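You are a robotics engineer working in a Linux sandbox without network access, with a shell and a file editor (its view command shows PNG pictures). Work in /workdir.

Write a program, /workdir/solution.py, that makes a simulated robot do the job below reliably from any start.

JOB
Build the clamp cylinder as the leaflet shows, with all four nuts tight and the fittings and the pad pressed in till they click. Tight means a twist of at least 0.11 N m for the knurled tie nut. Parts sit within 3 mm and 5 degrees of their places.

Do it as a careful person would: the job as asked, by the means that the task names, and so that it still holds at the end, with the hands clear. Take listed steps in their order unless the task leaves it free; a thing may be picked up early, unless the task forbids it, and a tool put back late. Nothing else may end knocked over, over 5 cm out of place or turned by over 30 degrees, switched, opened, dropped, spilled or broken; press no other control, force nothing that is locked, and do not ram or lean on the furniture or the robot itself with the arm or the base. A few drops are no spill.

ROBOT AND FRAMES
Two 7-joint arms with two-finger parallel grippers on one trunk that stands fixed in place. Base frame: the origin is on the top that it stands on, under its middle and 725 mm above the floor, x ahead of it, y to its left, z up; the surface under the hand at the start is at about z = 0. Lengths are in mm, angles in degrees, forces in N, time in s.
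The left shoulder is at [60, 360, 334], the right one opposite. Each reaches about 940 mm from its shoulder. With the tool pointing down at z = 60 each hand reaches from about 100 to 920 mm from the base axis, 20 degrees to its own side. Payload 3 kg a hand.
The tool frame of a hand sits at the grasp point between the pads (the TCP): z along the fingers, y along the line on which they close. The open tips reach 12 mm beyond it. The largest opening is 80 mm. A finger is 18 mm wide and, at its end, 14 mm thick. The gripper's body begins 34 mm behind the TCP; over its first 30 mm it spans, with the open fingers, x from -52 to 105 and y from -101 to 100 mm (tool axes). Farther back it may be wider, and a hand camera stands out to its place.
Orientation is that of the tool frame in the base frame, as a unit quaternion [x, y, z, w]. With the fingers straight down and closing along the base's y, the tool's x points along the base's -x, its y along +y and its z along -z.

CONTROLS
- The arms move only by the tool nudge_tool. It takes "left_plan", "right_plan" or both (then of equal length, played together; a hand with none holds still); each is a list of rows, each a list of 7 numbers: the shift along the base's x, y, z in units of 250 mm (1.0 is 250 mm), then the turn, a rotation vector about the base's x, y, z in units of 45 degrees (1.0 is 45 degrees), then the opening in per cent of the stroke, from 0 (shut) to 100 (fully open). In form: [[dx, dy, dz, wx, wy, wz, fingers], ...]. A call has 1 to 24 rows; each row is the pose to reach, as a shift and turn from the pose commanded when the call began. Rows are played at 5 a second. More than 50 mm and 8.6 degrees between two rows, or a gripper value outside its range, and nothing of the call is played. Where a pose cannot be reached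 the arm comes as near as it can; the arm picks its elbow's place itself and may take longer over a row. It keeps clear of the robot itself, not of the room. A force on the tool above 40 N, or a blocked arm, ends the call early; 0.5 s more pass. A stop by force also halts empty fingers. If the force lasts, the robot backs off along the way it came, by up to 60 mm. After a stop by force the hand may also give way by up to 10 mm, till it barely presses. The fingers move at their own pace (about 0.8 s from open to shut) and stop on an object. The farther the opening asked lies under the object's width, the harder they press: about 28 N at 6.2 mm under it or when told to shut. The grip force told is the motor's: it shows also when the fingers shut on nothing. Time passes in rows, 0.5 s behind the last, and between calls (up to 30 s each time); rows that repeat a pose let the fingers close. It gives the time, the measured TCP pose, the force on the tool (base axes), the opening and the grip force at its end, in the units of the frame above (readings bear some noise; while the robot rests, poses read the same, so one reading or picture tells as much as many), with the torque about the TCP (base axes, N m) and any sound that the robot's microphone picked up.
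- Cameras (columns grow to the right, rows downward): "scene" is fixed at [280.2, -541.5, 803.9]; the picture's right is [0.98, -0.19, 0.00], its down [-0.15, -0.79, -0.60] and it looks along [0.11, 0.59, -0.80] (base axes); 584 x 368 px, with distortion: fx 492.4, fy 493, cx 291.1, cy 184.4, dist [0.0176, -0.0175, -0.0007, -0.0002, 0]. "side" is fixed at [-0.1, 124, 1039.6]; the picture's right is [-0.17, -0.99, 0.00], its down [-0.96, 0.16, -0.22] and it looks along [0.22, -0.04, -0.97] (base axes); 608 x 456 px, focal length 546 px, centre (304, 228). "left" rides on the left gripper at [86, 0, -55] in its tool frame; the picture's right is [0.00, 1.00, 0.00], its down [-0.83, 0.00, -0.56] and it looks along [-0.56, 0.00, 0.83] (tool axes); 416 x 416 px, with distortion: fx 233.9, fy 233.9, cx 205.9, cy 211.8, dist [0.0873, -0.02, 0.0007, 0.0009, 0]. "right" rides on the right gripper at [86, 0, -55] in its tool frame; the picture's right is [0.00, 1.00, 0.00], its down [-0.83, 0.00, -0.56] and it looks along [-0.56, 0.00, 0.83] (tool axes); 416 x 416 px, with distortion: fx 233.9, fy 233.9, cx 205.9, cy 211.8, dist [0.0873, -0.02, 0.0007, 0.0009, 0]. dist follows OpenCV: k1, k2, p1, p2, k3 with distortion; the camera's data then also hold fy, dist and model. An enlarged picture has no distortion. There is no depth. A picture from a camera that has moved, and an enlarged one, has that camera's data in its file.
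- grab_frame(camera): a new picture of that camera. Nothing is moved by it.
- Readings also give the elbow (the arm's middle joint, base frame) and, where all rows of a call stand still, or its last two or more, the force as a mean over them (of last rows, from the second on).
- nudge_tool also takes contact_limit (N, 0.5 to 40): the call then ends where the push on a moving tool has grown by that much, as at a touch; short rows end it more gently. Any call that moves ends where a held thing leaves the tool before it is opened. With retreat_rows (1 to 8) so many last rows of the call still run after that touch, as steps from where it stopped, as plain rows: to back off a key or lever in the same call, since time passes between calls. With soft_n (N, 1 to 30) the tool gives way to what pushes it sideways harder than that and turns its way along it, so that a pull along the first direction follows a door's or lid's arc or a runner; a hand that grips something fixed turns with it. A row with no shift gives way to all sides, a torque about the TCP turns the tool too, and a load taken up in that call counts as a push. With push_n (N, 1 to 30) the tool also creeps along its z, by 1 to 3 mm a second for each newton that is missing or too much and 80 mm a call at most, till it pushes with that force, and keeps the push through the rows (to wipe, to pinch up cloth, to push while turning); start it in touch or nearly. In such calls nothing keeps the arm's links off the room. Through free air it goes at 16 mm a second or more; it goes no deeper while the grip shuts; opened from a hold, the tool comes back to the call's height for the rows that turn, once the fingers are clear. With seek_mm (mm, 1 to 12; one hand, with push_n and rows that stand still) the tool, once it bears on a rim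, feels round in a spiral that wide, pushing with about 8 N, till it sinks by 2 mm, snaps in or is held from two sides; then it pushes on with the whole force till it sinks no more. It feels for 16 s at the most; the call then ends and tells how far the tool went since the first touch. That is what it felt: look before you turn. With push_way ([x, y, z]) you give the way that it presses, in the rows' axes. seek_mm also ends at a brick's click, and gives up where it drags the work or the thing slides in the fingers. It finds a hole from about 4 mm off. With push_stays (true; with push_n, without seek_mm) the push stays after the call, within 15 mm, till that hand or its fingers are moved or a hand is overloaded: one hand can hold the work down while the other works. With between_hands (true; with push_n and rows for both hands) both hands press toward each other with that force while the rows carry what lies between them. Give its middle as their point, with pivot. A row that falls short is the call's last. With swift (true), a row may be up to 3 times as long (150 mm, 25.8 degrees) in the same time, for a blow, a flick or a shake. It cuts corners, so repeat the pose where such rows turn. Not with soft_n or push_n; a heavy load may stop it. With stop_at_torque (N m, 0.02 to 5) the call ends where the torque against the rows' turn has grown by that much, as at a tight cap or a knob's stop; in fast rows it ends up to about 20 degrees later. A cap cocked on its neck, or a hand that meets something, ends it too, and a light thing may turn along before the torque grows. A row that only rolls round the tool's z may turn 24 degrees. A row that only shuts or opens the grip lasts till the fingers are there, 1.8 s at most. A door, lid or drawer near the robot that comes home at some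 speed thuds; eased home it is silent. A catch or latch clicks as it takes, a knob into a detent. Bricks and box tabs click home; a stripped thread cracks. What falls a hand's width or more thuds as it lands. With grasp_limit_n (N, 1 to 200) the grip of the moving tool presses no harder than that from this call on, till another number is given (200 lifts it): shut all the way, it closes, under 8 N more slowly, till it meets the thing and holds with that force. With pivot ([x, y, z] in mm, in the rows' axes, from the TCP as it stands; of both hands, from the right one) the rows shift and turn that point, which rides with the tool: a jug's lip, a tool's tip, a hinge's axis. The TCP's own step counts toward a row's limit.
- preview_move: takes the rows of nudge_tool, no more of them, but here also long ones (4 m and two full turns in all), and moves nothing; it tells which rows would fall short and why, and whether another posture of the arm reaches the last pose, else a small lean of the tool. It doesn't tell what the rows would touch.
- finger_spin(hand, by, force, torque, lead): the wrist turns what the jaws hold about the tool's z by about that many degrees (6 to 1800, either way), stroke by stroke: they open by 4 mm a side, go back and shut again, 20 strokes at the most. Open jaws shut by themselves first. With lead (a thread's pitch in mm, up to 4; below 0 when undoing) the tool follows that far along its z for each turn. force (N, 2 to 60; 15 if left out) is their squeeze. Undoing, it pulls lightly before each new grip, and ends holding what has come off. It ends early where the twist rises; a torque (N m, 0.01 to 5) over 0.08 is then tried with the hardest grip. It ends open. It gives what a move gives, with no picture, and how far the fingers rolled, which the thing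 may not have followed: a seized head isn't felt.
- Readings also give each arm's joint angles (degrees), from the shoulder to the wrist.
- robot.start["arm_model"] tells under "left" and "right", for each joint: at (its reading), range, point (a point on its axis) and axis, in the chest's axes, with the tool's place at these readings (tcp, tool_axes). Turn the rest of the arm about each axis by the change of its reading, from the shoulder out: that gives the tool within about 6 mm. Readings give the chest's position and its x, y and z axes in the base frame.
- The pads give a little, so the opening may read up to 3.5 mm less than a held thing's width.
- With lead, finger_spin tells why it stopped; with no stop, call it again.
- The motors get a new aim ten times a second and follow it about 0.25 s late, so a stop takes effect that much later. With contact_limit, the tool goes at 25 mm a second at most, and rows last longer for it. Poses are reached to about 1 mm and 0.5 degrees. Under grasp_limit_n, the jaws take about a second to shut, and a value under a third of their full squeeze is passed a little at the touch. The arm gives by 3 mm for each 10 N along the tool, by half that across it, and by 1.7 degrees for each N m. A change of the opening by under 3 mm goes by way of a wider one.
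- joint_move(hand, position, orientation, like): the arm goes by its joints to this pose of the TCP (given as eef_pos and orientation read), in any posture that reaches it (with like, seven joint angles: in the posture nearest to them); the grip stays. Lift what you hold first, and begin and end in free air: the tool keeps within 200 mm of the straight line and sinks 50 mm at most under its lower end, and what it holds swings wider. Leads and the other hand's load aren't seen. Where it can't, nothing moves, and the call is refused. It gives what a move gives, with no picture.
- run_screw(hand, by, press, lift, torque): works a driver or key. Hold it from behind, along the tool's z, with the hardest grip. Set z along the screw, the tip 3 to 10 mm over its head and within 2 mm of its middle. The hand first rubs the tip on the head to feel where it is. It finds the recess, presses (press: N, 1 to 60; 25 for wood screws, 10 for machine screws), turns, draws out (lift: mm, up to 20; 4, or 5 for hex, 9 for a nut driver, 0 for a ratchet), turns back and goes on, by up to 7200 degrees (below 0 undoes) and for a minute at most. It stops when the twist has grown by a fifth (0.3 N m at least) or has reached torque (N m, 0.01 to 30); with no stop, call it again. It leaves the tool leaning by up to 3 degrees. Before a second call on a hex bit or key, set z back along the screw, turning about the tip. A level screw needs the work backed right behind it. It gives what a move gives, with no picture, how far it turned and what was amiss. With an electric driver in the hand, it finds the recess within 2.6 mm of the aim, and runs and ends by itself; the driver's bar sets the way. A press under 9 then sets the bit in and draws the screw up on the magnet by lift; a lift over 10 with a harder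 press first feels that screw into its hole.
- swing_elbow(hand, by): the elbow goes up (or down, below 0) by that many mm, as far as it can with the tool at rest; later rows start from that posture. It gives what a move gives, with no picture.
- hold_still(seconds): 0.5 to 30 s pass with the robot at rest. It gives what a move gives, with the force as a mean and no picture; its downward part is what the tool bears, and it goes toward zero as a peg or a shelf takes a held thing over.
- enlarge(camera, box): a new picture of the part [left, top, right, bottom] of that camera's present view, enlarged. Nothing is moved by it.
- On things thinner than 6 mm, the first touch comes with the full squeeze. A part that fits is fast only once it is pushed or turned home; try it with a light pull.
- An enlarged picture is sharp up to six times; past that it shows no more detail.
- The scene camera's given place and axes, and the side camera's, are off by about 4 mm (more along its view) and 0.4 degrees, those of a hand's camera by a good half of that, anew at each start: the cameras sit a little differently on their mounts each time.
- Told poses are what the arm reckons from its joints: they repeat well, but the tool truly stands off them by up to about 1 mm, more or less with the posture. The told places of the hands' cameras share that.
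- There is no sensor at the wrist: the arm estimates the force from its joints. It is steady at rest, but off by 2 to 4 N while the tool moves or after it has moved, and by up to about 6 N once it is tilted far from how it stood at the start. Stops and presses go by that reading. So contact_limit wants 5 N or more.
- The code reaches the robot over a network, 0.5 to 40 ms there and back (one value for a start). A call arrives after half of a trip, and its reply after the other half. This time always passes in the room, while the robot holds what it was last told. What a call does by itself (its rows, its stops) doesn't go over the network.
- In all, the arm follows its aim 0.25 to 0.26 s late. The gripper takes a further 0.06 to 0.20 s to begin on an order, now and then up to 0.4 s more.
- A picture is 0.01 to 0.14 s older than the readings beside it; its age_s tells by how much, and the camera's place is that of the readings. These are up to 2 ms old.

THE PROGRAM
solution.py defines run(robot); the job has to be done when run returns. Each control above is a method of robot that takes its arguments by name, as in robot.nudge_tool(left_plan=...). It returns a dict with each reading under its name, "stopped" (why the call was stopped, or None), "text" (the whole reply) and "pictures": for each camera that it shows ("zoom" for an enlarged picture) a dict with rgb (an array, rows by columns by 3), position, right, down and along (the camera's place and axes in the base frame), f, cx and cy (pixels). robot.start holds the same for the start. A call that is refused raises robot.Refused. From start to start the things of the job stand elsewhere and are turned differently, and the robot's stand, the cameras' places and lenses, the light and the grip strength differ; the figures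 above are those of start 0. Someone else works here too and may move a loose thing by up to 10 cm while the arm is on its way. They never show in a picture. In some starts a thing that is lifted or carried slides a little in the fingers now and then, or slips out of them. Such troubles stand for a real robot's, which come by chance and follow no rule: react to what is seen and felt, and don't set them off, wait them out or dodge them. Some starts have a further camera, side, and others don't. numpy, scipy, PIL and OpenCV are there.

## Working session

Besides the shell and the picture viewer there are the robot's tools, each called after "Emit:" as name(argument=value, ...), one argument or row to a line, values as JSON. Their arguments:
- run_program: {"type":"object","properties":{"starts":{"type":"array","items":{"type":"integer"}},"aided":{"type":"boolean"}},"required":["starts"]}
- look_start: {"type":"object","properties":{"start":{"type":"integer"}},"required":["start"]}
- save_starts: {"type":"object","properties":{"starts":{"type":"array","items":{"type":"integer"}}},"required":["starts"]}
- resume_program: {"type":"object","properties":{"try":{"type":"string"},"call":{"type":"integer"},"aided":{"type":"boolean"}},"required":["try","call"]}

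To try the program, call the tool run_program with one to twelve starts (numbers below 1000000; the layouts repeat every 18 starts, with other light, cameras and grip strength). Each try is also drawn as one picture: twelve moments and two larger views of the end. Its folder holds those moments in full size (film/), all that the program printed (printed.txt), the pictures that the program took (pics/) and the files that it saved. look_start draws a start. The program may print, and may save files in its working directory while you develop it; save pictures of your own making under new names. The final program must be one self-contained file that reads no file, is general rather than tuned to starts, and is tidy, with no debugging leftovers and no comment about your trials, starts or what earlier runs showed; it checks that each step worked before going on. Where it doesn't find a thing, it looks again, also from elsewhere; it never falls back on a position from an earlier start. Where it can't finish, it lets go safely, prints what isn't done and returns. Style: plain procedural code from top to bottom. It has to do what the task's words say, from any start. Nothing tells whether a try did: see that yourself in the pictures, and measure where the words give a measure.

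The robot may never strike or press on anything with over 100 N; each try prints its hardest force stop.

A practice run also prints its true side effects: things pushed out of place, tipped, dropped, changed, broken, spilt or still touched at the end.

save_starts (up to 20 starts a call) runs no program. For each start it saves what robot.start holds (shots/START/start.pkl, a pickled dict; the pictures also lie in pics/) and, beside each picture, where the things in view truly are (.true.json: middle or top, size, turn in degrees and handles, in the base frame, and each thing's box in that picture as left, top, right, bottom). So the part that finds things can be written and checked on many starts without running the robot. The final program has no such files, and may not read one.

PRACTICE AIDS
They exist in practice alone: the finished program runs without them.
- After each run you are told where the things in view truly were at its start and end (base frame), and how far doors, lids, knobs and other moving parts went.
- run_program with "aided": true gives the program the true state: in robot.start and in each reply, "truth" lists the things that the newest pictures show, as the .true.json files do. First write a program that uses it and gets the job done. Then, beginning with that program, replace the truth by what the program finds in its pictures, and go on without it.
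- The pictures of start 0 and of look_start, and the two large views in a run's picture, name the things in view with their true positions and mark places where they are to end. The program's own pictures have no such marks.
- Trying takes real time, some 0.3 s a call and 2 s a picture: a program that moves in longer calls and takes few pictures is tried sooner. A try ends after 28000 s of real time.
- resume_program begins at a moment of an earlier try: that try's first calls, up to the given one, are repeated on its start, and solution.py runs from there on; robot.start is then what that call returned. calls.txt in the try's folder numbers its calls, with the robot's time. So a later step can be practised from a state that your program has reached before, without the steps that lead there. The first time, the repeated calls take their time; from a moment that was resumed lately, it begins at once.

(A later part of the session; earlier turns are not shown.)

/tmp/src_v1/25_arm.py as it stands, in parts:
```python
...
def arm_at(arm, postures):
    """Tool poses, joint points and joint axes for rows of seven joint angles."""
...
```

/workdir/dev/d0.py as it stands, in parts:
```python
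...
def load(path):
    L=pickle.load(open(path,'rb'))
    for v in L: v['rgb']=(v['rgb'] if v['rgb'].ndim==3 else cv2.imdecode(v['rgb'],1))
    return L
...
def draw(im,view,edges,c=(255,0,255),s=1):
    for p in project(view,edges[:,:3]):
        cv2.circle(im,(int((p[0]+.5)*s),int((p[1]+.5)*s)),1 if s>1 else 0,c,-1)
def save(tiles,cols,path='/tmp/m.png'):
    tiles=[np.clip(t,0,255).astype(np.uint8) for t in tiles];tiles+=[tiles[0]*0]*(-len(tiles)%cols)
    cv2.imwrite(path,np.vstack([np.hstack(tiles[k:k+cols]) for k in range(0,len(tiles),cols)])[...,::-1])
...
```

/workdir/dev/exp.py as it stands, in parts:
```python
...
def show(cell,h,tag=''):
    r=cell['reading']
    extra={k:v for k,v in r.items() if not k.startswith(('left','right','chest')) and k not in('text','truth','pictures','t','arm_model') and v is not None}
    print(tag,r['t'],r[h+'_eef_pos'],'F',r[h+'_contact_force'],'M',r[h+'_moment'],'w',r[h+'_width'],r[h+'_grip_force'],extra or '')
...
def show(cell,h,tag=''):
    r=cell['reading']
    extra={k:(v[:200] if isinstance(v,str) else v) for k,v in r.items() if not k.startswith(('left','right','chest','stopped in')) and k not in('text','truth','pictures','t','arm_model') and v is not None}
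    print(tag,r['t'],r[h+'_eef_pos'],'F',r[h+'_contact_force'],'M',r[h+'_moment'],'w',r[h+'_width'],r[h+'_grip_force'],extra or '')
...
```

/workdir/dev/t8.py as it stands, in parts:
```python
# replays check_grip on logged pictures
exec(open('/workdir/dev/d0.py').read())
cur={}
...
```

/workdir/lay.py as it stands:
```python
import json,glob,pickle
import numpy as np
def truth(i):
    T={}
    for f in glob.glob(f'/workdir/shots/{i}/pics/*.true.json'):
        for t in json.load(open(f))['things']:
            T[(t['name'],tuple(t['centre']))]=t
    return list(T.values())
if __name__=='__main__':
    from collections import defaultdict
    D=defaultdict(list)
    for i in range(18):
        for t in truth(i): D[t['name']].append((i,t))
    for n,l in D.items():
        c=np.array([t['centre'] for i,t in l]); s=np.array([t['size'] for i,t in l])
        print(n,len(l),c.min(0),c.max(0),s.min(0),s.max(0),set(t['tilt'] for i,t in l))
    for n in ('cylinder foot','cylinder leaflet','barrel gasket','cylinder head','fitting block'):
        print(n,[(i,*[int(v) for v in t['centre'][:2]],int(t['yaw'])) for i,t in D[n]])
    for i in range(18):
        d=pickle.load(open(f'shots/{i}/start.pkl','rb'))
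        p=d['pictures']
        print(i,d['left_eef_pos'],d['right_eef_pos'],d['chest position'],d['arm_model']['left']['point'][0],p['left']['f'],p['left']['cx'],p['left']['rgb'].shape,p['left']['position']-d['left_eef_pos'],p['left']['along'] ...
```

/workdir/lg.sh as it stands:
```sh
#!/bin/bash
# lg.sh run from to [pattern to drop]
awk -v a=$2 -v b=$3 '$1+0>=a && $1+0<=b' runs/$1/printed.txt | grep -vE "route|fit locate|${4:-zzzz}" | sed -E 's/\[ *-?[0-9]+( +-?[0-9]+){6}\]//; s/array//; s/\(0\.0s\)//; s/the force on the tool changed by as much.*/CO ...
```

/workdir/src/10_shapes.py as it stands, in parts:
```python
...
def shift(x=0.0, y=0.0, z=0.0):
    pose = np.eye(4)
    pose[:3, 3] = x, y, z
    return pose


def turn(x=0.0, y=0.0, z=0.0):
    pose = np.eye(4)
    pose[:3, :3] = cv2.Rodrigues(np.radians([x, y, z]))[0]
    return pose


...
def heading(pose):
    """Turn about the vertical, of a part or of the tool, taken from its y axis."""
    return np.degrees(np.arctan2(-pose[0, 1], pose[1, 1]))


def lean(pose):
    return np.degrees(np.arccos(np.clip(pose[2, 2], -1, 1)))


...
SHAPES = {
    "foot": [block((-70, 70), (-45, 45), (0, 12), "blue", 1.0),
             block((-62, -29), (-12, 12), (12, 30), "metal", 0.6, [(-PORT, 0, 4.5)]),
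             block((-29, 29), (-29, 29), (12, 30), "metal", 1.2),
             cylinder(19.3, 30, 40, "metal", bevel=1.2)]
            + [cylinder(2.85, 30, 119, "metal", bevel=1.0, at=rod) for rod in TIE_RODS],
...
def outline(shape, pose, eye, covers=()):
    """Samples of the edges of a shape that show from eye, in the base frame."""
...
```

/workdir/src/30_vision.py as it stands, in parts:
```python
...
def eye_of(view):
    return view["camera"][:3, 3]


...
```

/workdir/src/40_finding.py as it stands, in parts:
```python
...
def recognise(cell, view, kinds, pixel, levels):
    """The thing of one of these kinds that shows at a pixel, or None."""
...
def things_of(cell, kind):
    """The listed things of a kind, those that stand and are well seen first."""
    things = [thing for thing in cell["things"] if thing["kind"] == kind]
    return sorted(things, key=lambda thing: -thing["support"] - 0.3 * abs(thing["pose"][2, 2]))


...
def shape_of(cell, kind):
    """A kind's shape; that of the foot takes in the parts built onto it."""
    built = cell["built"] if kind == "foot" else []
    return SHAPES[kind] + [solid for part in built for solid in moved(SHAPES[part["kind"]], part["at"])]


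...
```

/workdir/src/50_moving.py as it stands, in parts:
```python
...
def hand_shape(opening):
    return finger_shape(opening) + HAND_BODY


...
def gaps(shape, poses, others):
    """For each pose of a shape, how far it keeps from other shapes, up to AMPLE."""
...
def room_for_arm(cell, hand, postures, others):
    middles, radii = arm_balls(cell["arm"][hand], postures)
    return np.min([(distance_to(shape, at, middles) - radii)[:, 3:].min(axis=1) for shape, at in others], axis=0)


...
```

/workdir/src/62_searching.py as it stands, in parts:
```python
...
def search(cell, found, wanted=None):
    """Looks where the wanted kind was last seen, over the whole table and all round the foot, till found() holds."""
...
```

Emit:
run_program(
  starts=[58,34,35,24],
  aided=true,
)

```text
start 58: the program ran to its end; ended at 1168 s after 874 calls; force stops 0; side effects: none; picture: runs/030_start58/film.png
truly, at the start (base frame, mm): cylinder foot middle [308.0, 385.0, 60.0], turned -27.0 degrees; barrel gasket middle [209.0, 172.0, 14.0], turned -100.0 degrees; cylinder barrel middle [315.0, 144.0, 30.0], turned 160.0 degrees; piston middle [257.0, -66.0, 50.0], turned -91.0 degrees; buffer ring middle [99.0, 240.0, 5.0], turned -178.0 degrees; cylinder head middle [333.0, -298.0, 10.0], turned -137.0 degrees; rod bush middle [521.0, -169.0, 11.0], turned -157.0 degrees; knurled tie nut middle [501.0, -117.0, 7.0], turned 62.0 degrees; knurled tie nut middle [342.0, -23.0, 7.0], turned 134.0 degrees; knurled tie nut middle [241.0, -254.0, 7.0], turned 13.0 degrees; knurled tie nut middle [270.0, -219.0, 7.0], turned -66.0 degrees; red air fitting middle [97.0, -28.0, 16.0], turned 149.0 degrees; blue air fitting middle [446.0, 61.0, 16.0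], turned -14.0 degrees; pressure pad middle [166.0, 8.0, 9.0], turned -54.0 degrees; cylinder leaflet middle [573.0, 287.0, 133.0], turned -92.0 degrees; fitting block middle [395.0, -150.0, 10.0], turned -90.0 degrees
truly, at the end (base frame, mm): cylinder foot middle [360.0, 341.0, 60.0], turned -47.0 degrees; barrel gasket middle [361.0, 341.0, 32.0], turned -138.0 degrees; cylinder barrel middle [360.0, 341.0, 64.0], turned -157.0 degrees; piston middle [360.0, 341.0, 90.0], turned -14.0 degrees; buffer ring middle [360.0, 341.0, 61.0], turned 151.0 degrees; cylinder head middle [371.0, 329.0, 100.0], turned -47.0 degrees; rod bush middle [360.0, 341.0, 109.0], turned -57.0 degrees; knurled tie nut middle [331.0, 342.0, 123.0], turned 61.0 degrees; knurled tie nut middle [337.0, -38.0, 7.0], turned 157.0 degrees; knurled tie nut middle [390.0, 340.0, 123.0], turned 139.0 degrees; knurled tie nut middle [270.0, -206.0, 7.0], turned -66.0 degrees; red air fitting middle [190.0, 102.0, 16.0], turned -33.0 degrees; blue air fitting middle [394.0, 305.0, 116.0], turned 142.0 degrees; pressure pad middle [360.0, 341.0, 139.0], turned 74.0 degrees; cylinder leaflet middle [573.0, 287.0, 133.0], turned -92.0 degrees; gasket rest middle [209.0, 172.0, 6.0], turned -100.0 degrees
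                                                                                                                                                                                                                                                                                                                                                                                                                                                                                                                                                                                                                                                                                                                                                                                                                                                                                                                                                                                                                                                                                                                                                                                                                                                                                                                                                                                                                                                                                                                                                                                                                                                                                                                                                                                                                                                                                                                                                                                                                                                                                        
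END t=1168 real=1705 built=11 ['151 barrel: the part is no longer where it was seen', '155 barrel: no hand can take the part where it lies', '173 barrel: the part is no longer where it was seen', '175 barrel: no hand can take the part where it lies', '284 buffer ring: no hand can take the part where it lies', '290 buffer ring: no hand can take the part where it lies', '799 red fitting: the part is no longer where it was seen', '837 red fitting: the part is no longer where it was seen']

start 34: the program ran to its end; ended at 640 s after 453 calls; force stops 0; side effects: cyl head is still touched; picture: runs/030_start34/film.png
truly, at the start (base frame, mm): cylinder foot middle [617.0, 10.0, 60.0], turned 76.0 degrees; barrel gasket middle [208.0, 285.0, 14.0], turned -84.0 degrees; cylinder barrel middle [367.0, 145.0, 30.0], turned 71.0 degrees; piston middle [375.0, 351.0, 50.0], turned 131.0 degrees; buffer ring middle [430.0, 77.0, 5.0], turned 165.0 degrees; cylinder head middle [342.0, -178.0, 10.0], turned -175.0 degrees; rod bush middle [278.0, -24.0, 11.0], turned 77.0 degrees; knurled tie nut middle [202.0, -6.0, 7.0], turned -139.0 degrees; knurled tie nut middle [497.0, -12.0, 7.0], turned 17.0 degrees; knurled tie nut middle [248.0, -112.0, 7.0], turned -102.0 degrees; knurled tie nut middle [336.0, -57.0, 7.0], turned -152.0 degrees; red air fitting middle [227.0, 88.0, 16.0], turned -148.0 degrees; blue air fitting middle [458.0, 244.0, 16.0], turned 103.0 degrees; pressure pad middle [333.0, 213.0, 9.0], turned 171.0 degrees; cylinder leaflet middle [603.0, 358.0, 133.0], turned -93.0 degrees; fitting block middle [445.0, -50.0, 10.0], turned -90.0 degrees
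truly, at the end (base frame, mm): cylinder foot middle [617.0, 10.0, 60.0], turned 76.0 degrees; barrel gasket middle [230.0, 280.0, 5.0], turned -90.0 degrees; cylinder barrel middle [617.0, 10.0, 60.0], turned 109.0 degrees; piston middle [616.0, 10.0, 90.0], turned 120.0 degrees; buffer ring middle [616.0, 10.0, 61.0], turned 144.0 degrees; cylinder head middle [388.0, -136.0, 230.0], turned 60.0 degrees; rod bush middle [278.0, -24.0, 11.0], turned 77.0 degrees; knurled tie nut middle [202.0, -6.0, 7.0], turned -139.0 degrees; knurled tie nut middle [497.0, -12.0, 7.0], turned 17.0 degrees; knurled tie nut middle [248.0, -112.0, 7.0], turned -102.0 degrees; knurled tie nut middle [336.0, -57.0, 7.0], turned -152.0 degrees; red air fitting middle [227.0, 88.0, 16.0], turned -148.0 degrees; blue air fitting middle [458.0, 244.0, 16.0], turned 103.0 degrees; pressure pad middle [333.0, 213.0, 9.0], turned 171.0 degrees; fitting block middle [445.0, -50.0, 10.0], turned -90.0 degrees; cylinder leaflet middle [603.0, 358.0, 133.0], turned -93.0 degrees
                                                                                                                                                                                                                                                                                                                                                                                                                                                                                                                                                                                                                                                                                                                                                                                                                                                                                                                                                                                                                                                                                                                                                                                                                                                                                                                                                                                  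                                                                                                                                                                                                                                                                                                                                                                                                                                                                                                                                                                                                                                                                                                                                                                    
END t=640 real=994 built=4 ['83 gasket: no hand can take the part where it lies', '91 gasket: no hand can take the part where it lies', '95 gasket: no hand can take the part where it lies', '95 gasket: no hand can take the part where it lies', '193 gasket: the part is no longer where it was seen', '199 gasket: no hand can take the part where it lies', '206 gasket: no hand can take the part where it lies', '206 gasket: LOST']

start 35: the program ran to its end; ended at 970 s after 735 calls; force stops 2, the hardest at 40 N; side effects: none; picture: runs/030_start35/film.png
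truly, at the start (base frame, mm): cylinder foot middle [377.0, 229.0, 60.0], turned -67.0 degrees; barrel gasket middle [360.0, 484.0, 14.0], turned -55.0 degrees; cylinder barrel middle [259.0, 320.0, 30.0], turned 89.0 degrees; piston middle [255.0, 190.0, 50.0], turned -57.0 degrees; cylinder head middle [541.0, -89.0, 10.0], turned -71.0 degrees; rod bush middle [94.0, -20.0, 11.0], turned -83.0 degrees; knurled tie nut middle [271.0, 24.0, 7.0], turned -22.0 degrees; knurled tie nut middle [549.0, 209.0, 7.0], turned 104.0 degrees; knurled tie nut middle [129.0, 214.0, 7.0], turned -128.0 degrees; knurled tie nut middle [517.0, 111.0, 7.0], turned -38.0 degrees; red air fitting middle [565.0, 129.0, 16.0], turned -177.0 degrees; blue air fitting middle [486.0, 312.0, 16.0], turned -159.0 degrees; pressure pad middle [449.0, 503.0, 9.0], turned 19.0 degrees; fitting block middle [445.0, 50.0, 10.0], turned -90.0 degrees; gasket rest middle [360.0, 484.0, 6.0], turned -55.0 degrees; cylinder leaflet middle [621.0, 501.0, 133.0], turned -91.0 degrees
truly, at the end (base frame, mm): cylinder foot middle [380.0, 227.0, 60.0], turned -69.0 degrees; barrel gasket middle [379.0, 227.0, 32.0], turned -87.0 degrees; cylinder barrel middle [380.0, 226.0, 64.0], turned 82.0 degrees; piston middle [379.0, 226.0, 90.0], turned -85.0 degrees; cylinder head middle [385.0, 211.0, 100.0], turned -69.0 degrees; rod bush middle [380.0, 226.0, 109.0], turned -54.0 degrees; knurled tie nut middle [272.0, 24.0, 7.0], turned -21.0 degrees; knurled tie nut middle [562.0, 212.0, 7.0], turned 103.0 degrees; knurled tie nut middle [353.0, 239.0, 123.0], turned -155.0 degrees; knurled tie nut middle [407.0, 215.0, 123.0], turned -25.0 degrees; red air fitting middle [362.0, 274.0, 36.0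], turned 129.0 degrees; blue air fitting middle [397.0, 180.0, 116.0], turned -146.0 degrees; pressure pad middle [379.0, 226.0, 139.0], turned -12.0 degrees; fitting block middle [445.0, 50.0, 10.0], turned -90.0 degrees; gasket rest middle [360.0, 485.0, 6.0], turned -55.0 degrees; cylinder leaflet middle [621.0, 501.0, 133.0], turned -91.0 degrees
                                                                                                                                                                                                                                                                                                                                                                                                                                                                                                                                                                                                                                                                                                                                                                                                                                                                                                                                                                                                                                                                                                                                                                                                                                                                                                                                                                                                                                                                                                                                                                                                                                                                                                                                                                                                                                                                                                                                                                                                                                                                                                                              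                                                          
END t=969 real=1480 built=11 ['120 barrel: the part is no longer where it was seen', '160 barrel: the part is no longer where it was seen', '372 head: the part lies the other way round', '510 nut: the part is no longer where it was seen', '552 nut: the part is no longer where it was seen', '733 red fitting: the hand was stopped on its way', '736 red fitting: the hand was stopped on its way']

start 24: the program ran to its end; ended at 879 s after 689 calls; force stops 0; side effects: none; picture: runs/030_start24/film.png
truly, at the start (base frame, mm): cylinder foot middle [194.0, 62.0, 60.0], turned -176.0 degrees; barrel gasket middle [222.0, 220.0, 14.0], turned -128.0 degrees; cylinder barrel middle [93.0, 155.0, 30.0], turned 106.0 degrees; piston middle [467.0, 220.0, 50.0], turned 88.0 degrees; buffer ring middle [407.0, 363.0, 5.0], turned 118.0 degrees; cylinder head middle [100.0, -195.0, 10.0], turned 139.0 degrees; rod bush middle [311.0, -150.0, 11.0], turned -91.0 degrees; knurled tie nut middle [355.0, -46.0, 7.0], turned -3.0 degrees; knurled tie nut middle [532.0, -112.0, 7.0], turned -99.0 degrees; knurled tie nut middle [217.0, -171.0, 7.0], turned -105.0 degrees; knurled tie nut middle [234.0, -96.0, 7.0], turned 94.0 degrees; red air fitting middle [550.0, -48.0, 16.0], turned -10.0 degrees; blue air fitting middle [368.0, 203.0, 16.0], turned 25.0 degrees; pressure pad middle [439.0, 34.0, 9.0], turned 38.0 degrees; cylinder leaflet middle [629.0, 250.0, 133.0], turned -90.0 degrees; fitting block middle [445.0, -150.0, 10.0], turned -90.0 degrees
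truly, at the end (base frame, mm): cylinder foot middle [194.0, 62.0, 60.0], turned -177.0 degrees; barrel gasket middle [194.0, 62.0, 32.0], turned -94.0 degrees; cylinder barrel middle [194.0, 61.0, 64.0], turned 119.0 degrees; piston middle [194.0, 61.0, 90.0], turned 169.0 degrees; buffer ring middle [194.0, 61.0, 61.0], turned 62.0 degrees; cylinder head middle [178.0, 61.0, 100.0], turned -177.0 degrees; rod bush middle [194.0, 61.0, 109.0], turned -116.0 degrees; knurled tie nut middle [347.0, -43.0, 7.0], turned -6.0 degrees; knurled tie nut middle [532.0, -112.0, 7.0], turned -99.0 degrees; knurled tie nut middle [214.0, 84.0, 123.0], turned -103.0 degrees; knurled tie nut middle [174.0, 40.0, 123.0], turned 57.0 degrees; red air fitting middle [412.0, 70.0, 7.0], turned -50.0 degrees; blue air fitting middle [145.0, 59.0, 116.0], turned 67.0 degrees; pressure pad middle [194.0, 61.0, 139.0], turned 52.0 degrees; gasket rest middle [222.0, 220.0, 6.0], turned -128.0 degrees; fitting block middle [445.0, -150.0, 10.0], turned -90.0 degrees
                                                                                                                                                                                                                                                                                                                                                                                                                                                                                                                                                                                                                                                                                                                                                                                                                                                                                                                                                                                                                                                                                                                                                                                                                                                                                                                                                                                       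                                                                                                                                                                                                                                                                                                                                                                                                                                                                                                                                                                                                                                                                                                                                                                                     
END t=878 real=1377 built=11 ['309 head: the hand was stopped on its way', '425 nut: SLIDE [-0.4 -0.1  1.3  0.   0.3 -0. ]', '737 red fitting: the red fitting is nowhere to be seen', '737 red fitting: LOST', '773 pad: no hand can take the part where it lies', "827 pad: something is in the hand's way", '829 pad: no hand can take the part where it lies', '843 pad: the part is no longer where it was seen']
```

```bash
cd /workdir && cat > dr.sh <<'E'
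#!/bin/bash
# dr.sh run t0 t1: the story of a recovery
awk -v a=$2 -v b=$3 '$1+0>=a && $1+0<=b' runs/$1/printed.txt | grep -E "!!|TRUTH.*[0-9]|recognise.*${4:--> \(}|plan_transfer|fit close_in|put_down|look_over" | sed -E 's/\([0-9.]+s\)//; s/Setback in //; s/recognise/rec/; s/plan_transfer/plan/' | tr -s ' ' | uniq -f1 | cut -c1-150
E
chmod +x dr.sh; ./dr.sh 030_start58 100 330 | head -60
```

```text
 126.6 plan ('right', 14, 'tilt 0', '[317.3 145.6 0. ] h-1 l0') 
 129.5 rec v56 ['barrel', 'head'] [0] -> ('barrel', 0.52, '[339.8 310.9 22.9] h-46 l90') 
 129.5 rec v57 ['barrel', 'head'] [np.float64(2.0)] -> ('barrel', 0.77, '[237.9 165.8 24.9] h170 l90') 
 129.5 fit close_in v59 0.68 [-3.1 -2.1 0. 0. 0. -0.3]
 138.4 fit close_in v60 0.74 [-0.4 -0. 0. 0. 0. 0.2]
 144.4 !! travel: DROP from 138
 145.6 plan ('right', 19, 'tilt 41', '[237.9 165.8 24.9] h170 l90') 
 149.3 fit close_in v63 0.36 [ 4.9 -4.4 0. 0. 0. 0. ]
 150.6 fit close_in v64 0.24 [ 3.7 -0.1 0. -0. 0. -0. ]
 150.6 TRUTH barrel [([316.0, 142.0, 30.0], 160.0, 0)]
 150.6 !! close_in: the part is no longer where it was seen
 154.9 plan None 
 154.9 !! make_handy: no hand can take the part where it lies
 157.5 look_over [339.8 310.9 22.9]
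 159.2 rec v68 ['barrel'] [np.float64(12.0)] -> ('barrel', 0.66, '[343.3 381. 34.9] h-137 l90') 
 159.2 TRUTH barrel [([316.0, 142.0, 30.0], 160.0, 0)]
 159.2 plan ('right', 88, 'tilt 51', '[343.3 381. 34.9] h-137 l90') 
 171.3 fit close_in v72 0.40 [-5.3 -2.6 0. -0. -0. 0.1]
 172.6 fit close_in v73 0.32 [-1.3 -2. 0. 0. 0. -0. ]
 172.6 TRUTH barrel [([316.0, 142.0, 30.0], 160.0, 0)]
 172.6 !! close_in: the part is no longer where it was seen
 174.0 look_over [336.6 376.4 34.9]
 175.1 rec v76 ['barrel'] [0, np.float64(12.0)] -> ('barrel', 0.62, '[425.9 401.4 34.9] h-137 l90') 
 175.1 TRUTH barrel [([316.0, 142.0, 30.0], 160.0, 0)]
 175.1 plan None 
 175.1 !! make_handy: no hand can take the part where it lies
 175.1 look_over [425.9 401.4 34.9]
 180.5 TRUTH barrel [([316.0, 142.0, 30.0], 160.0, 0)]
 200.7 rec v79 ['barrel', 'head'] [0] -> ('barrel', 0.8, '[318.1 143.6 0. ] h-1 l0') 
 200.7 rec v80 ['barrel'] [0] -> ('barrel', 0.51, '[424.3 -89.3 22.9] h-180 l90') 
 200.7 rec v81 ['barrel'] [np.float64(12.0)] -> ('barrel', 0.63, '[397.6 278.8 34.9] h133 l90') 
 200.7 TRUTH barrel [([316.0, 142.0, 30.0], 160.0, 0)]
 200.7 plan ('right', 17, 'tilt 0', '[318.1 143.6 0. ] h-1 l0') 
 221.3 rec v83 ['barrel', 'head'] [np.float64(2.0)] -> ('barrel', 0.77, '[238.1 165.6 24.9] h170 l90') 
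 221.3 fit close_in v84 0.71 [-3. -1.6 0. 0. 0. 0.3]
 225.8 fit close_in v85 0.72 [-0. -0.1 0. 0. 0. 0.2]
 244.7 plan ('right', 18, 'tilt 0', '[259.9 -64.7 0. ] h-1 l0') 
 249.9 fit close_in v93 0.60 [-3.7 -0.6 0. 0. 0. 0. ]
 251.3 fit close_in v94 0.57 [-0.8 0.5 0. 0. 0. 0. ]
 257.3 !! travel: DROP from 176
 257.3 look_over [297. 91.2 176.8]
 258.9 rec v97 ['piston', 'buffer ring', 'bush'] [0] -> ('piston', 0.72, '[273.7 0. 0. ] h-0 l0') 
 258.9 TRUTH piston [([274.0, 0.0, 50.0], -78.0, 0)]
 258.9 plan ('right', 15, 'tilt 0', '[273.7 0. 0. ] h-0 l0') 
 264.8 fit close_in v102 0.53 [-0.6 0.2 0. 0. 0. -0. ]
 266.2 fit close_in v103 0.54 [0.4 0.1 0. 0. 0. 0. ]
 284.4 plan None 
 284.4 !! make_handy: no hand can take the part where it lies
 284.4 look_over [102.4 240.2 0. ]
 290.5 rec v111 ['buffer ring', 'bush'] [0] -> ('buffer ring', 0.81, '[ 99.8 238.8 0. ] h-1 l0') 
 290.5 TRUTH buffer ring [([99.0, 240.0, 5.0], -178.0, 0)]
 290.5 plan None 
 290.5 !! make_handy: no hand can take the part where it lies
 290.5 look_over [ 99.8 238.8 0. ]
 290.5 rec v113 ['buffer ring', 'bush'] [0] -> ('buffer ring', 0.81, '[ 99.8 238.8 0. ] h-7 l0') 
 290.5 TRUTH buffer ring [([99.0, 240.0, 5.0], -178.0, 0)]
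 290.5 plan ('right', 97, 'tilt 30', '[ 99.8 238.8 0. ] h-7 l0') 
 296.6 fit close_in v115 0.78 [-1. -0.4 0. 0. 0. 0.5]
 298.5 fit close_in v116 0.64 [-0.1 0.1 0. 0. 0. -1.6]
 321.1 look_over [360.3 340. 55.2]
```

```bash
cd /workdir && cat > dev/show.py <<'E'
# show.py run n n n: logged views with what recognise made of them
exec(open('/workdir/dev/d0.py').read())
import re
run=sys.argv[1];L=load('/workdir/runs/%s/log.pkl'%run);txt=open('/workdir/runs/%s/printed.txt'%run).read();T=[]
for n in map(int,sys.argv[2:]):
    v=L[n];im=v['rgb'].copy()
    m=re.search(r"recognise v%d .*-> \('([a-z ]+)', ([\d.]+), '\[([^\]]+)\] h(-?\d+) l(\d+)"%n,txt)
    if m:
        k=m[1];P=shift(*map(float,m[3].split()))@turn(z=float(m[4]))@turn(y=float(m[5])*(-1 if k=='head' else 1))
        draw(im,v,outline(SHAPES[k],P,eye_of(v),v['hand']))
    cv2.putText(im,'%d %s'%(n,m and m[1]+' '+m[2]),(5,15),0,.5,(255,255,0));T.append(cv2.resize(im,(340,340),interpolation=cv2.INTER_AREA))
save(T,min(4,len(T)))
E
python3 dev/show.py 030_start58 56 57 68 76 80 81 63 79; ./dr.sh 030_start34 55 210 | head -40
```

```text
 57.6 rec v35 ['foot'] [0] -> ('foot', 0.66, '[616.4 10.2 0. ] h76 l0') 
 57.6 plan ('right', 25, 'tilt 12', '[212. 283.7 12. ] h1 l0') 
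 70.1 fit close_in v38 0.66 [-4.2 0.9 0. 0. 0. 0. ]
 71.6 fit close_in v39 0.63 [ 0.7 0.3 0. 0. 0. -0.1]
 78.0 !! travel: DROP from 97
 79.1 look_over [311.1 214.9 97.5]
 82.8 rec v42 ['gasket'] [np.float64(2.0), np.float64(12.0)] -> ('gasket', 0.79, '[228.9 279.9 2. ] h0 l0') 
 82.8 TRUTH gasket [([230.0, 280.0, 5.0], -90.0, 0)]
 82.8 plan None 
 82.8 !! make_handy: no hand can take the part where it lies
 82.8 look_over [228.9 279.9 2. ]
 91.4 rec v44 ['gasket'] [np.float64(2.0), np.float64(12.0)] -> ('gasket', 0.75, '[228.5 279.6 2. ] h-0 l0') 
 91.4 TRUTH gasket [([230.0, 280.0, 5.0], -90.0, 0)]
 91.4 plan None 
 91.4 !! make_handy: no hand can take the part where it lies
 91.4 look_over [228.5 279.6 2. ]
 95.3 rec v46 ['gasket'] [np.float64(2.0), np.float64(12.0)] -> ('gasket', 0.77, '[228.7 279.8 2. ] h0 l0') 
 95.3 TRUTH gasket [([230.0, 280.0, 5.0], -90.0, 0)]
 95.3 plan None 
 95.3 !! make_handy: no hand can take the part where it lies
 95.3 look_over [228.7 279.8 2. ]
 95.3 rec v48 ['gasket'] [np.float64(2.0), np.float64(12.0)] -> ('gasket', 0.75, '[228.6 280.1 2. ] h-0 l0') 
 95.3 TRUTH gasket [([230.0, 280.0, 5.0], -90.0, 0)]
 95.3 plan None 
 95.3 !! make_handy: no hand can take the part where it lies
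 95.3 look_over [228.6 280.1 2. ]
 95.3 rec v50 ['gasket'] [np.float64(12.0)] -> ('gasket', 0.5, '[228.9 280.1 12. ] h0 l0') 
 95.3 TRUTH gasket [([230.0, 280.0, 5.0], -90.0, 0)]
 108.3 rec v52 ['piston', 'buffer ring', 'bush'] [0] -> ('buffer ring', 0.83, '[432.5 76.2 0. ] h-1 l0') 
 108.3 rec v53 ['barrel', 'head'] [0] -> ('barrel', 0.81, '[369.6 144.5 0. ] h-0 l0') 
 108.3 TRUTH gasket [([230.0, 280.0, 5.0], -90.0, 0)]
 166.3 look_over [528.9 31.4 0. ]
 170.4 TRUTH gasket [([230.0, 280.0, 5.0], -90.0, 0)]
 170.4 look_over [644.7 126.8 0. ]
 179.8 TRUTH gasket [([230.0, 280.0, 5.0], -90.0, 0)]
 179.8 look_over [703.8 -11.1 0. ]
 182.1 TRUTH gasket [([230.0, 280.0, 5.0], -90.0, 0)]
 182.1 look_over [ 588. -106.4 0. ]
 185.2 TRUTH gasket [([230.0, 280.0, 5.0], -90.0, 0)]
 185.2 plan ('right', 20, 'tilt 0', '[228.9 280.1 12. ] h0 l0') 
```

View /tmp/m.png

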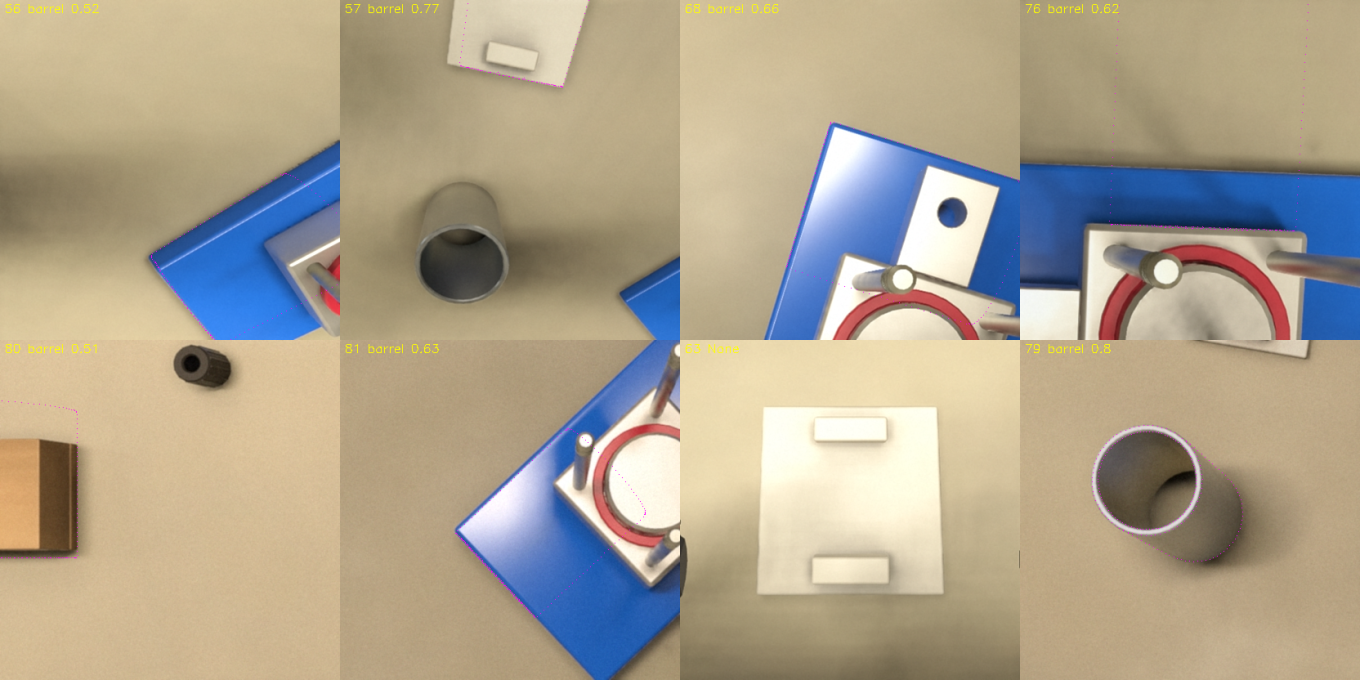

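```bash
cd /workdir && ./dr.sh 030_start58 740 1010 "-> \('red" | grep -v look_over | head -60
```

```text
 744.5 plan ('left', 38, 'tilt 56', '[102.4 -26.1 0. ] h5 l0') 
 761.1 fit close_in v236 0.85 [-5.7 -1.7 0. 0. 0. -0. ]
 762.5 fit close_in v237 0.85 [-0.4 0. 0. 0. 0. 0. ]
 770.1 !! travel: DROP from 160
 774.0 TRUTH red fitting [([190.0, 102.0, 16.0], -33.0, 180)]
 791.7 rec v246 ['red fitting'] [0] -> ('red fitting', 0.72, '[189.9 101. 31. ] h-0 l180') 
 791.7 TRUTH red fitting [([190.0, 102.0, 16.0], -33.0, 180)]
 791.7 plan None 
 791.7 plan ('right', 16, 'tilt 131', '[189.9 101. 31. ] h-0 l180') 
 799.2 fit close_in v251 0.87 [0.3 0.5 0. 0. 0. 0.4]
 799.2 TRUTH red fitting [([190.0, 102.0, 16.0], -33.0, 180)]
 799.2 !! close_in: the part is no longer where it was seen
 803.9 TRUTH red fitting [([190.0, 102.0, 16.0], -33.0, 180)]
 828.4 rec v260 ['red fitting'] [0] -> ('red fitting', 0.73, '[189.7 100.9 31. ] h-0 l180') 
 828.4 TRUTH red fitting [([190.0, 102.0, 16.0], -33.0, 180)]
 828.4 plan None 
 828.4 plan ('right', 16, 'tilt 131', '[189.7 100.9 31. ] h-0 l180') 
 837.1 fit close_in v264 0.85 [ 0.3 0.6 0. -0. 0. 0.3]
 837.1 TRUTH red fitting [([190.0, 102.0, 16.0], -33.0, 180)]
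 837.1 !! close_in: the part is no longer where it was seen
 841.9 TRUTH red fitting [([190.0, 102.0, 16.0], -33.0, 180)]
 870.2 rec v275 ['red fitting'] [0] -> ('red fitting', 0.72, '[189.9 100.7 31. ] h0 l180') 
 870.2 TRUTH red fitting [([190.0, 102.0, 16.0], -33.0, 180)]
 870.2 plan None 
 870.2 plan ('right', 16, 'tilt 131', '[189.9 100.7 31. ] h0 l180') 
 877.6 fit close_in v279 0.84 [0.2 0.8 0. 0. 0. 0.7]
 877.6 TRUTH red fitting [([190.0, 102.0, 16.0], -33.0, 180)]
 877.6 !! close_in: the part is no longer where it was seen
 882.4 TRUTH red fitting [([190.0, 102.0, 16.0], -33.0, 180)]
 909.0 rec v289 ['red fitting'] [0] -> ('red fitting', 0.72, '[189.8 101. 31. ] h0 l180') 
 909.0 TRUTH red fitting [([190.0, 102.0, 16.0], -33.0, 180)]
 909.0 plan None 
 909.0 plan ('right', 16, 'tilt 131', '[189.8 101. 31. ] h0 l180') 
 916.1 fit close_in v294 0.85 [ 0. 0.5 0. -0. 0. 0.1]
 916.1 TRUTH red fitting [([190.0, 102.0, 16.0], -33.0, 180)]
 916.1 !! close_in: the part is no longer where it was seen
 921.2 TRUTH red fitting [([190.0, 102.0, 16.0], -33.0, 180)]
 947.9 rec v305 ['red fitting'] [0] -> ('red fitting', 0.73, '[189.7 100.8 31. ] h-0 l180') 
 947.9 TRUTH red fitting [([190.0, 102.0, 16.0], -33.0, 180)]
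 947.9 plan None 
 947.9 plan ('right', 16, 'tilt 131', '[189.7 100.8 31. ] h-0 l180') 
 956.4 fit close_in v310 0.87 [ 0.5 0.6 0. 0. -0. 0.4]
 956.4 TRUTH red fitting [([190.0, 102.0, 16.0], -33.0, 180)]
 956.4 !! close_in: the part is no longer where it was seen
 961.3 TRUTH red fitting [([190.0, 102.0, 16.0], -33.0, 180)]
 988.4 rec v318 ['red fitting'] [0] -> ('red fitting', 0.73, '[189.8 101. 31. ] h0 l180') 
 988.4 TRUTH red fitting [([190.0, 102.0, 16.0], -33.0, 180)]
 988.4 plan None 
 988.4 plan ('right', 16, 'tilt 131', '[189.8 101. 31. ] h0 l180') 
 995.7 fit close_in v323 0.87 [ 0.2 0.6 0. -0. 0. 0.3]
 995.7 TRUTH red fitting [([190.0, 102.0, 16.0], -33.0, 180)]
 995.7 !! close_in: the part is no longer where it was seen
1000.6 TRUTH red fitting [([190.0, 102.0, 16.0], -33.0, 180)]
```

```bash
cd /workdir && ./dr.sh 030_start34 380 640 "-> \('head" | grep -v look_over | head -24; echo; ./lg.sh 030_start35 722 740 "fit|recog|hides"; echo; ./lg.sh 030_start24 296 312 "fit|recog|hides"
```

```text
 380.4 plan ('left', 18, 'tilt 0', '[ 357.5 -176.7 -0. ] h-175 l0') 
 400.9 fit close_in v156 0.66 [ 1.3 0.1 0. 0. 0. -0. ]
 403.3 fit close_in v158 0.59 [-0.3 0.1 0. 0. 0. -0. ]
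 409.4 !! travel: DROP from 135
 410.5 plan ('right', 18, 'tilt 26', '[ 82.2 -686.9 29. ] h150 l90') 
 425.8 rec v162 ['head'] [0] -> ('head', 0.49, '[ 49.8 -631.1 29. ] h-145 l90') 
 425.8 fit close_in v165 0.03 [ 3.8 -11.3 0. -0. 0. -0. ]
 425.8 TRUTH head [([424.0, -111.0, 30.0], 151.0, 0)]
 425.8 !! close_in: the part is no longer where it was seen
 436.4 plan None 
 436.4 plan ('right', 22, 'tilt 131', '[ 49.8 -631.1 29. ] h-145 l90') 
 452.6 fit close_in v174 0.13 [ 3.4 10.4 0. 0. -0. -0.4]
 452.6 TRUTH head [([424.0, -111.0, 30.0], 151.0, 0)]
 452.6 !! close_in: the part is no longer where it was seen
 471.2 TRUTH head [([424.0, -111.0, 30.0], 151.0, 0)]
 510.9 rec v195 ['head'] [np.float64(20.0)] -> ('head', 0.86, '[ 437.2 -118.5 20. ] h151 l0') 
 510.9 TRUTH head [([424.0, -111.0, 30.0], 151.0, 0)]
 510.9 plan ('right', 21, 'tilt 0', '[ 437.2 -118.5 20. ] h151 l0') 
 533.1 fit close_in v201 0.81 [ 0.7 -0.5 0. 0. 0. 0.1]
 535.4 fit close_in v203 0.66 [ 0.4 0. 0. 0. 0. -0.1]
 541.5 TRUTH foot [([617.0, 10.0, 60.0], 76.0, 0)]
 639.5 !! NotDone in find: the foot is nowhere to be seen
 639.5 !! LOST

 723.0 #537 l nudge 2 [339.4, -92.2, 27.1] F [1.3, 3.3, 5.0] w 14.3 31.4 
 724.2 #539 l nudge 3 [338.9, -91.9, 57.2] F [0.7, 4.0, 3.2] w 14.3 32.5 
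 730.1 #540 l nudge 24 [376.0, 194.7, 199.6] F [-2.4, -1.9, 1.5] w 14.3 32.2 
 733.2 #541 l nudge 12 [358.3, 276.4, 115.1] F [-5.0, -1.2, 0.0] w 14.3 32.4 row 12: the force on the tool passed its limit at 40 N (the readings are from after the
 733.2 !! Setback in travel: the hand was stopped on its way
 734.3 #542 l nudge 3 [358.3, 276.9, 160.2] F [-4.2, -2.0, -1.2] w 14.3 32.0 
 735.7 #543 l nudge 2 [358.5, 276.8, 114.6] F [-5.7, -1.6, 4.1] w 14.3 32.3 row 2: the force on the tool passed its limit at 40 N (the readings are from after the 
 735.7 !! Setback in travel: the hand was stopped on its way
 736.8 #544 l nudge 3 [358.4, 276.6, 159.1] F [-4.0, -2.2, -1.4] w 14.3 32.1 
 736.8 put_down [310. -90. 4.] h-0 l0

 296.7 #249 l nudge 10 [116.7, -186.0, 99.9] F [-0.7, 0.3, 1.6] w 69.9 0.0 
 298.7 #250 l joint 0 [117.1, -186.7, 100.5] F [1.1, 1.1, -0.7] w 69.9 0.1 
 300.1 #254 l nudge 3 [117.7, -186.7, 41.1] F [0.0, 0.0, -0.2] w 69.9 0.0 
 301.8 #256 l nudge 5 {'cl': 8} [117.7, -186.6, 20.2] F [1.3, 0.9, -0.7] w 69.9 0.1 
 303.4 #257 l nudge 2 [116.6, -187.0, 20.2] F [2.0, 0.9, -0.2] w 57.9 37.3 
 303.4 forget head 
 304.6 #259 l nudge 3 [117.4, -186.2, 49.8] F [0.8, 0.3, -2.4] w 57.9 36.8 
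 308.9 #260 l nudge 24 [230.9, -127.4, 119.9] F [0.4, 0.4, -0.9] w 0.0 28.7 row 14: the held thing left the tool; the commanded pose is now the measured one
 308.9 !! Setback in travel: the hand was stopped on its way
 310.0 #261 l nudge 1 [230.8, -127.4, 119.8] F [0.4, 0.0, -0.9] w 20.1 0.0 
 311.1 #262 l nudge 3 [230.4, -127.2, 165.2] F [-0.3, 0.4, -0.7] w 20.1 0.1 
 311.1 add_part ========== head call 262 real 533
 311.1 look_over [ 230.9 -127.4 119.9]
```

```bash
cd /workdir && awk '$1>=700 && $1<=737' runs/030_start35/printed.txt | grep -E "plan_tr|#54[013]|hides|route" | cut -c1-150; grep -B6 -A3 "passed its limit" runs/028_start32/printed.txt | cut -c1-150; grep -n "forget foot" -B4 runs/030_start34/printed.txt | cut -c1-140 | tail -6;  ./dr.sh 030_start24 560 740 "red" | grep -v look_over | head -20
```

```text
 702.6   route 14 (0.1s)
 713.0   plan_transfer ('left', 30, 'tilt 42', '[340.9 -89.4   0. ] h-8 l0') (2.4s)
 713.0   route 15 (0.1s)
 724.2   hides_foot False (0.1s)
 724.2   route 35 (0.5s)
 730.1    #540 l nudge 24  [376.0, 194.7, 199.6] F [-2.4, -1.9, 1.5] w 14.3 32.2 [ 67  -9 -51 146  19  65  24]  
 733.2    #541 l nudge 12  [358.3, 276.4, 115.1] F [-5.0, -1.2, 0.0] w 14.3 32.4 [ 70  -6 -71 161  49  46  28]  row 12 (left hand): the force on the t
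 734.3   hides_foot False (0.1s)
 734.3   route 2 (0.1s)
 735.7    #543 l nudge 2  [358.5, 276.8, 114.6] F [-5.7, -1.6, 4.1] w 14.3 32.3 [ 70  -5 -72 161  49  47  28]  row 2 (left hand): the force on the too
 736.8   route 17 (0.5s)
 906.4    #569 l nudge 2  [103.0, 195.8, 26.1] F [0.4, -1.0, -0.2] w 14.0 38.2 [ 66  21   1 156   8  57   1]  
 906.4   forget red fitting (0.0s)
 906.4     fit check_grip v243 0.79 [ 2.5 -0.1 -3.8  0.  -3.8 -0. ]
 907.6    #571 l nudge 3  [102.8, 195.7, 56.1] F [0.9, 1.4, 1.5] w 14.0 37.6 [ 66  15   1 158   8  62   1]  
 907.6   route 25 (0.4s)
 913.4    #572 l nudge 24  [367.9, 326.3, 133.4] F [-2.8, 2.3, 2.8] w 14.0 38.0 [ 19   5 -36 153  51  71  18]  
 914.3    #573 l nudge 1  [366.8, 325.3, 109.9] F [-3.4, 3.2, 6.5] w 14.0 37.9 [ 23  11 -39 152  56  71  13]  row 1 (left hand): the force on the tool
 914.3 !! Setback in travel: the hand was stopped on its way
 915.4    #574 l nudge 3  [367.1, 325.4, 155.3] F [-2.1, 0.8, 0.8] w 14.0 38.0 [ 23   0 -41 155  48  71  22]  
 915.4 add_part ========== red fitting call 574 real 1860
--
682- 637.9    #450 r nudge 12  [379.1, -149.9, 240.4] F [1.6, -1.1, -1.2] w 57.7 24.7 [  5 -21  28 152  10  51 -33]  
683- 639.5    #451 r joint 0  [379.6, -149.6, 240.1] F [0.7, -0.8, -1.3] w 57.7 25.1 [ 33 -18   0 152  -2  50 -23]  
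684- 639.5   find_leaflet (0.0, False) (0.0s)
685- 639.5   forget pad (0.0s)
686: 639.5   forget foot (0.0s)
 576.6 TRUTH red fitting [([564.0, -51.0, 8.0], -65.0, 90)]
 591.5 TRUTH red fitting [([564.0, -51.0, 8.0], -65.0, 90)]
 596.5 TRUTH red fitting [([564.0, -51.0, 8.0], -65.0, 90)]
 598.9 TRUTH red fitting [([564.0, -51.0, 8.0], -65.0, 90)]
 601.0 TRUTH red fitting [([564.0, -51.0, 8.0], -65.0, 90)]
 601.0 plan None 
 601.0 plan ('right', 20, 'tilt 90', '[551. -58.3 7.6] h24 l90') 
 608.9 fit close_in v239 0.51 [-0.7 0.1 0. -0. 0. 0.2]
 610.3 fit close_in v240 0.48 [-0.7 -0.4 0. 0. 0. 0.1]
 614.4 put_down [400. 60. 7.6] h40 l90
 622.1 rec v244 ['red fitting'] [0] -> None 
 632.7 rec v250 ['red fitting'] [0] -> ('red fitting', 0.47, '[401.5 59.2 7.6] h40 l90') 
 632.7 TRUTH red fitting [([412.0, 70.0, 7.0], -50.0, 90)]
 725.8 TRUTH red fitting [([412.0, 70.0, 7.0], -50.0, 90)]
 732.3 TRUTH red fitting [([412.0, 70.0, 7.0], -50.0, 90)]
 734.9 TRUTH red fitting [([412.0, 70.0, 7.0], -50.0, 90)]
 737.2 rec v268 ['red fitting'] [np.float64(109.80000000000001)] -> None 
 737.2 TRUTH red fitting [([412.0, 70.0, 7.0], -50.0, 90)]
 737.2 !! NotDone in find: the red fitting is nowhere to be seen
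 737.2 !! LOST
```

```bash
cd /workdir && cat > /tmp/a.py <<'E'
exec(open('/workdir/dev/d0.py').read())
import re
for run,n,q,p in (('030_start35',541,[70,-6,-71,161,49,46,28],[358.3,276.4,115.1]),('028_start32',573,[23,11,-39,152,56,71,13],[366.8,325.3,109.9])):
    f=max((g for g in glob.glob(f'runs/{run}/cell_*.pkl') if int(re.findall(r'_(\d+).pkl',g)[0])<n),key=lambda g:int(re.findall(r'_(\d+).pkl',g)[0]))
    cell=pickle.load(open(f,'rb'));T,pts,ax=arm_at(cell['arm']['left'],np.array([q],float));T=T[0];T[:3,3]=p
    foot=things_of(cell,'foot')[0]['pose'];print(run,'tool',heading(T),180-lean(T),'foot',foot[:3,3],heading(foot),'elbow',pts[0,3],'wrist',pts[0,5])
    for t in cell['things']:
        g=[gaps(hand_shape(14),[shift(z=-d)@T],[(shape_of(cell,t['kind']),t['pose'])])[0] for d in (0,5,10,30,60,70)]
        r=room_for_arm(cell,'left',[q],[(shape_of(cell,t['kind']),t['pose'])])
        if min(g)<30 or r<60: print('  ',t['kind'],np.array(g),r)
    for i,s in enumerate(hand_shape(14)): print(i,gaps([s],[shift(z=-4)@T],[(shape_of(cell,'foot'),foot)]),end=' ')
    print()
E
python3 /tmp/a.py; grep -E "^ *(541|543)\b" runs/030_start35/calls.txt | cut -c1-400; ls runs/030_start35/film | head -20
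```

```text
030_start35 tool 71.54997823240356 40.55094535134825 foot [378.45 228.36  -1.13] -67.0498590578868 elbow [130.96 392.6  651.22] wrist [345.88 363.49 323.76]
   foot [1.77 1.12 1.44 4.34 4.08 2.13] [166.99]
0 [0.65] 1 [16.23] 2 [10.65] 3 [30.] 4 [14.65] 5 [30.] 6 [23.18] 7 [30.] 8 [30.] 9 [30.] 10 [30.] 11 [30.] 12 [30.] 13 [30.] 
028_start32 tool 76.12233145666829 55.008923027259016 foot [380.03 273.93  -0.57] -74.31982320385666 elbow [193.76 359.85 632.08] wrist [380.87 453.48 299.75]
   gasket rest [30.   30.   30.   30.   30.   27.61] [238.96]
   pad [30.   30.   30.   30.   20.16 11.8 ] [223.76]
   foot [ 1.6   2.83  3.83 10.81  6.54 -2.53] [169.29]
0 [2.04] 1 [14.37] 2 [12.09] 3 [30.] 4 [15.84] 5 [30.] 6 [23.31] 7 [30.] 8 [30.] 9 [30.] 10 [30.] 11 [30.] 12 [30.] 13 [30.] 
541 733.2 s nudge_tool
543 735.7 s nudge_tool
00_0s.png
01_36s.png
02_81s.png
03_106s.png
04_154s.png
05_216s.png
06_330s.png
07_457s.png
08_630s.png
09_744s.png
10_871s.png
11_970s.png
```

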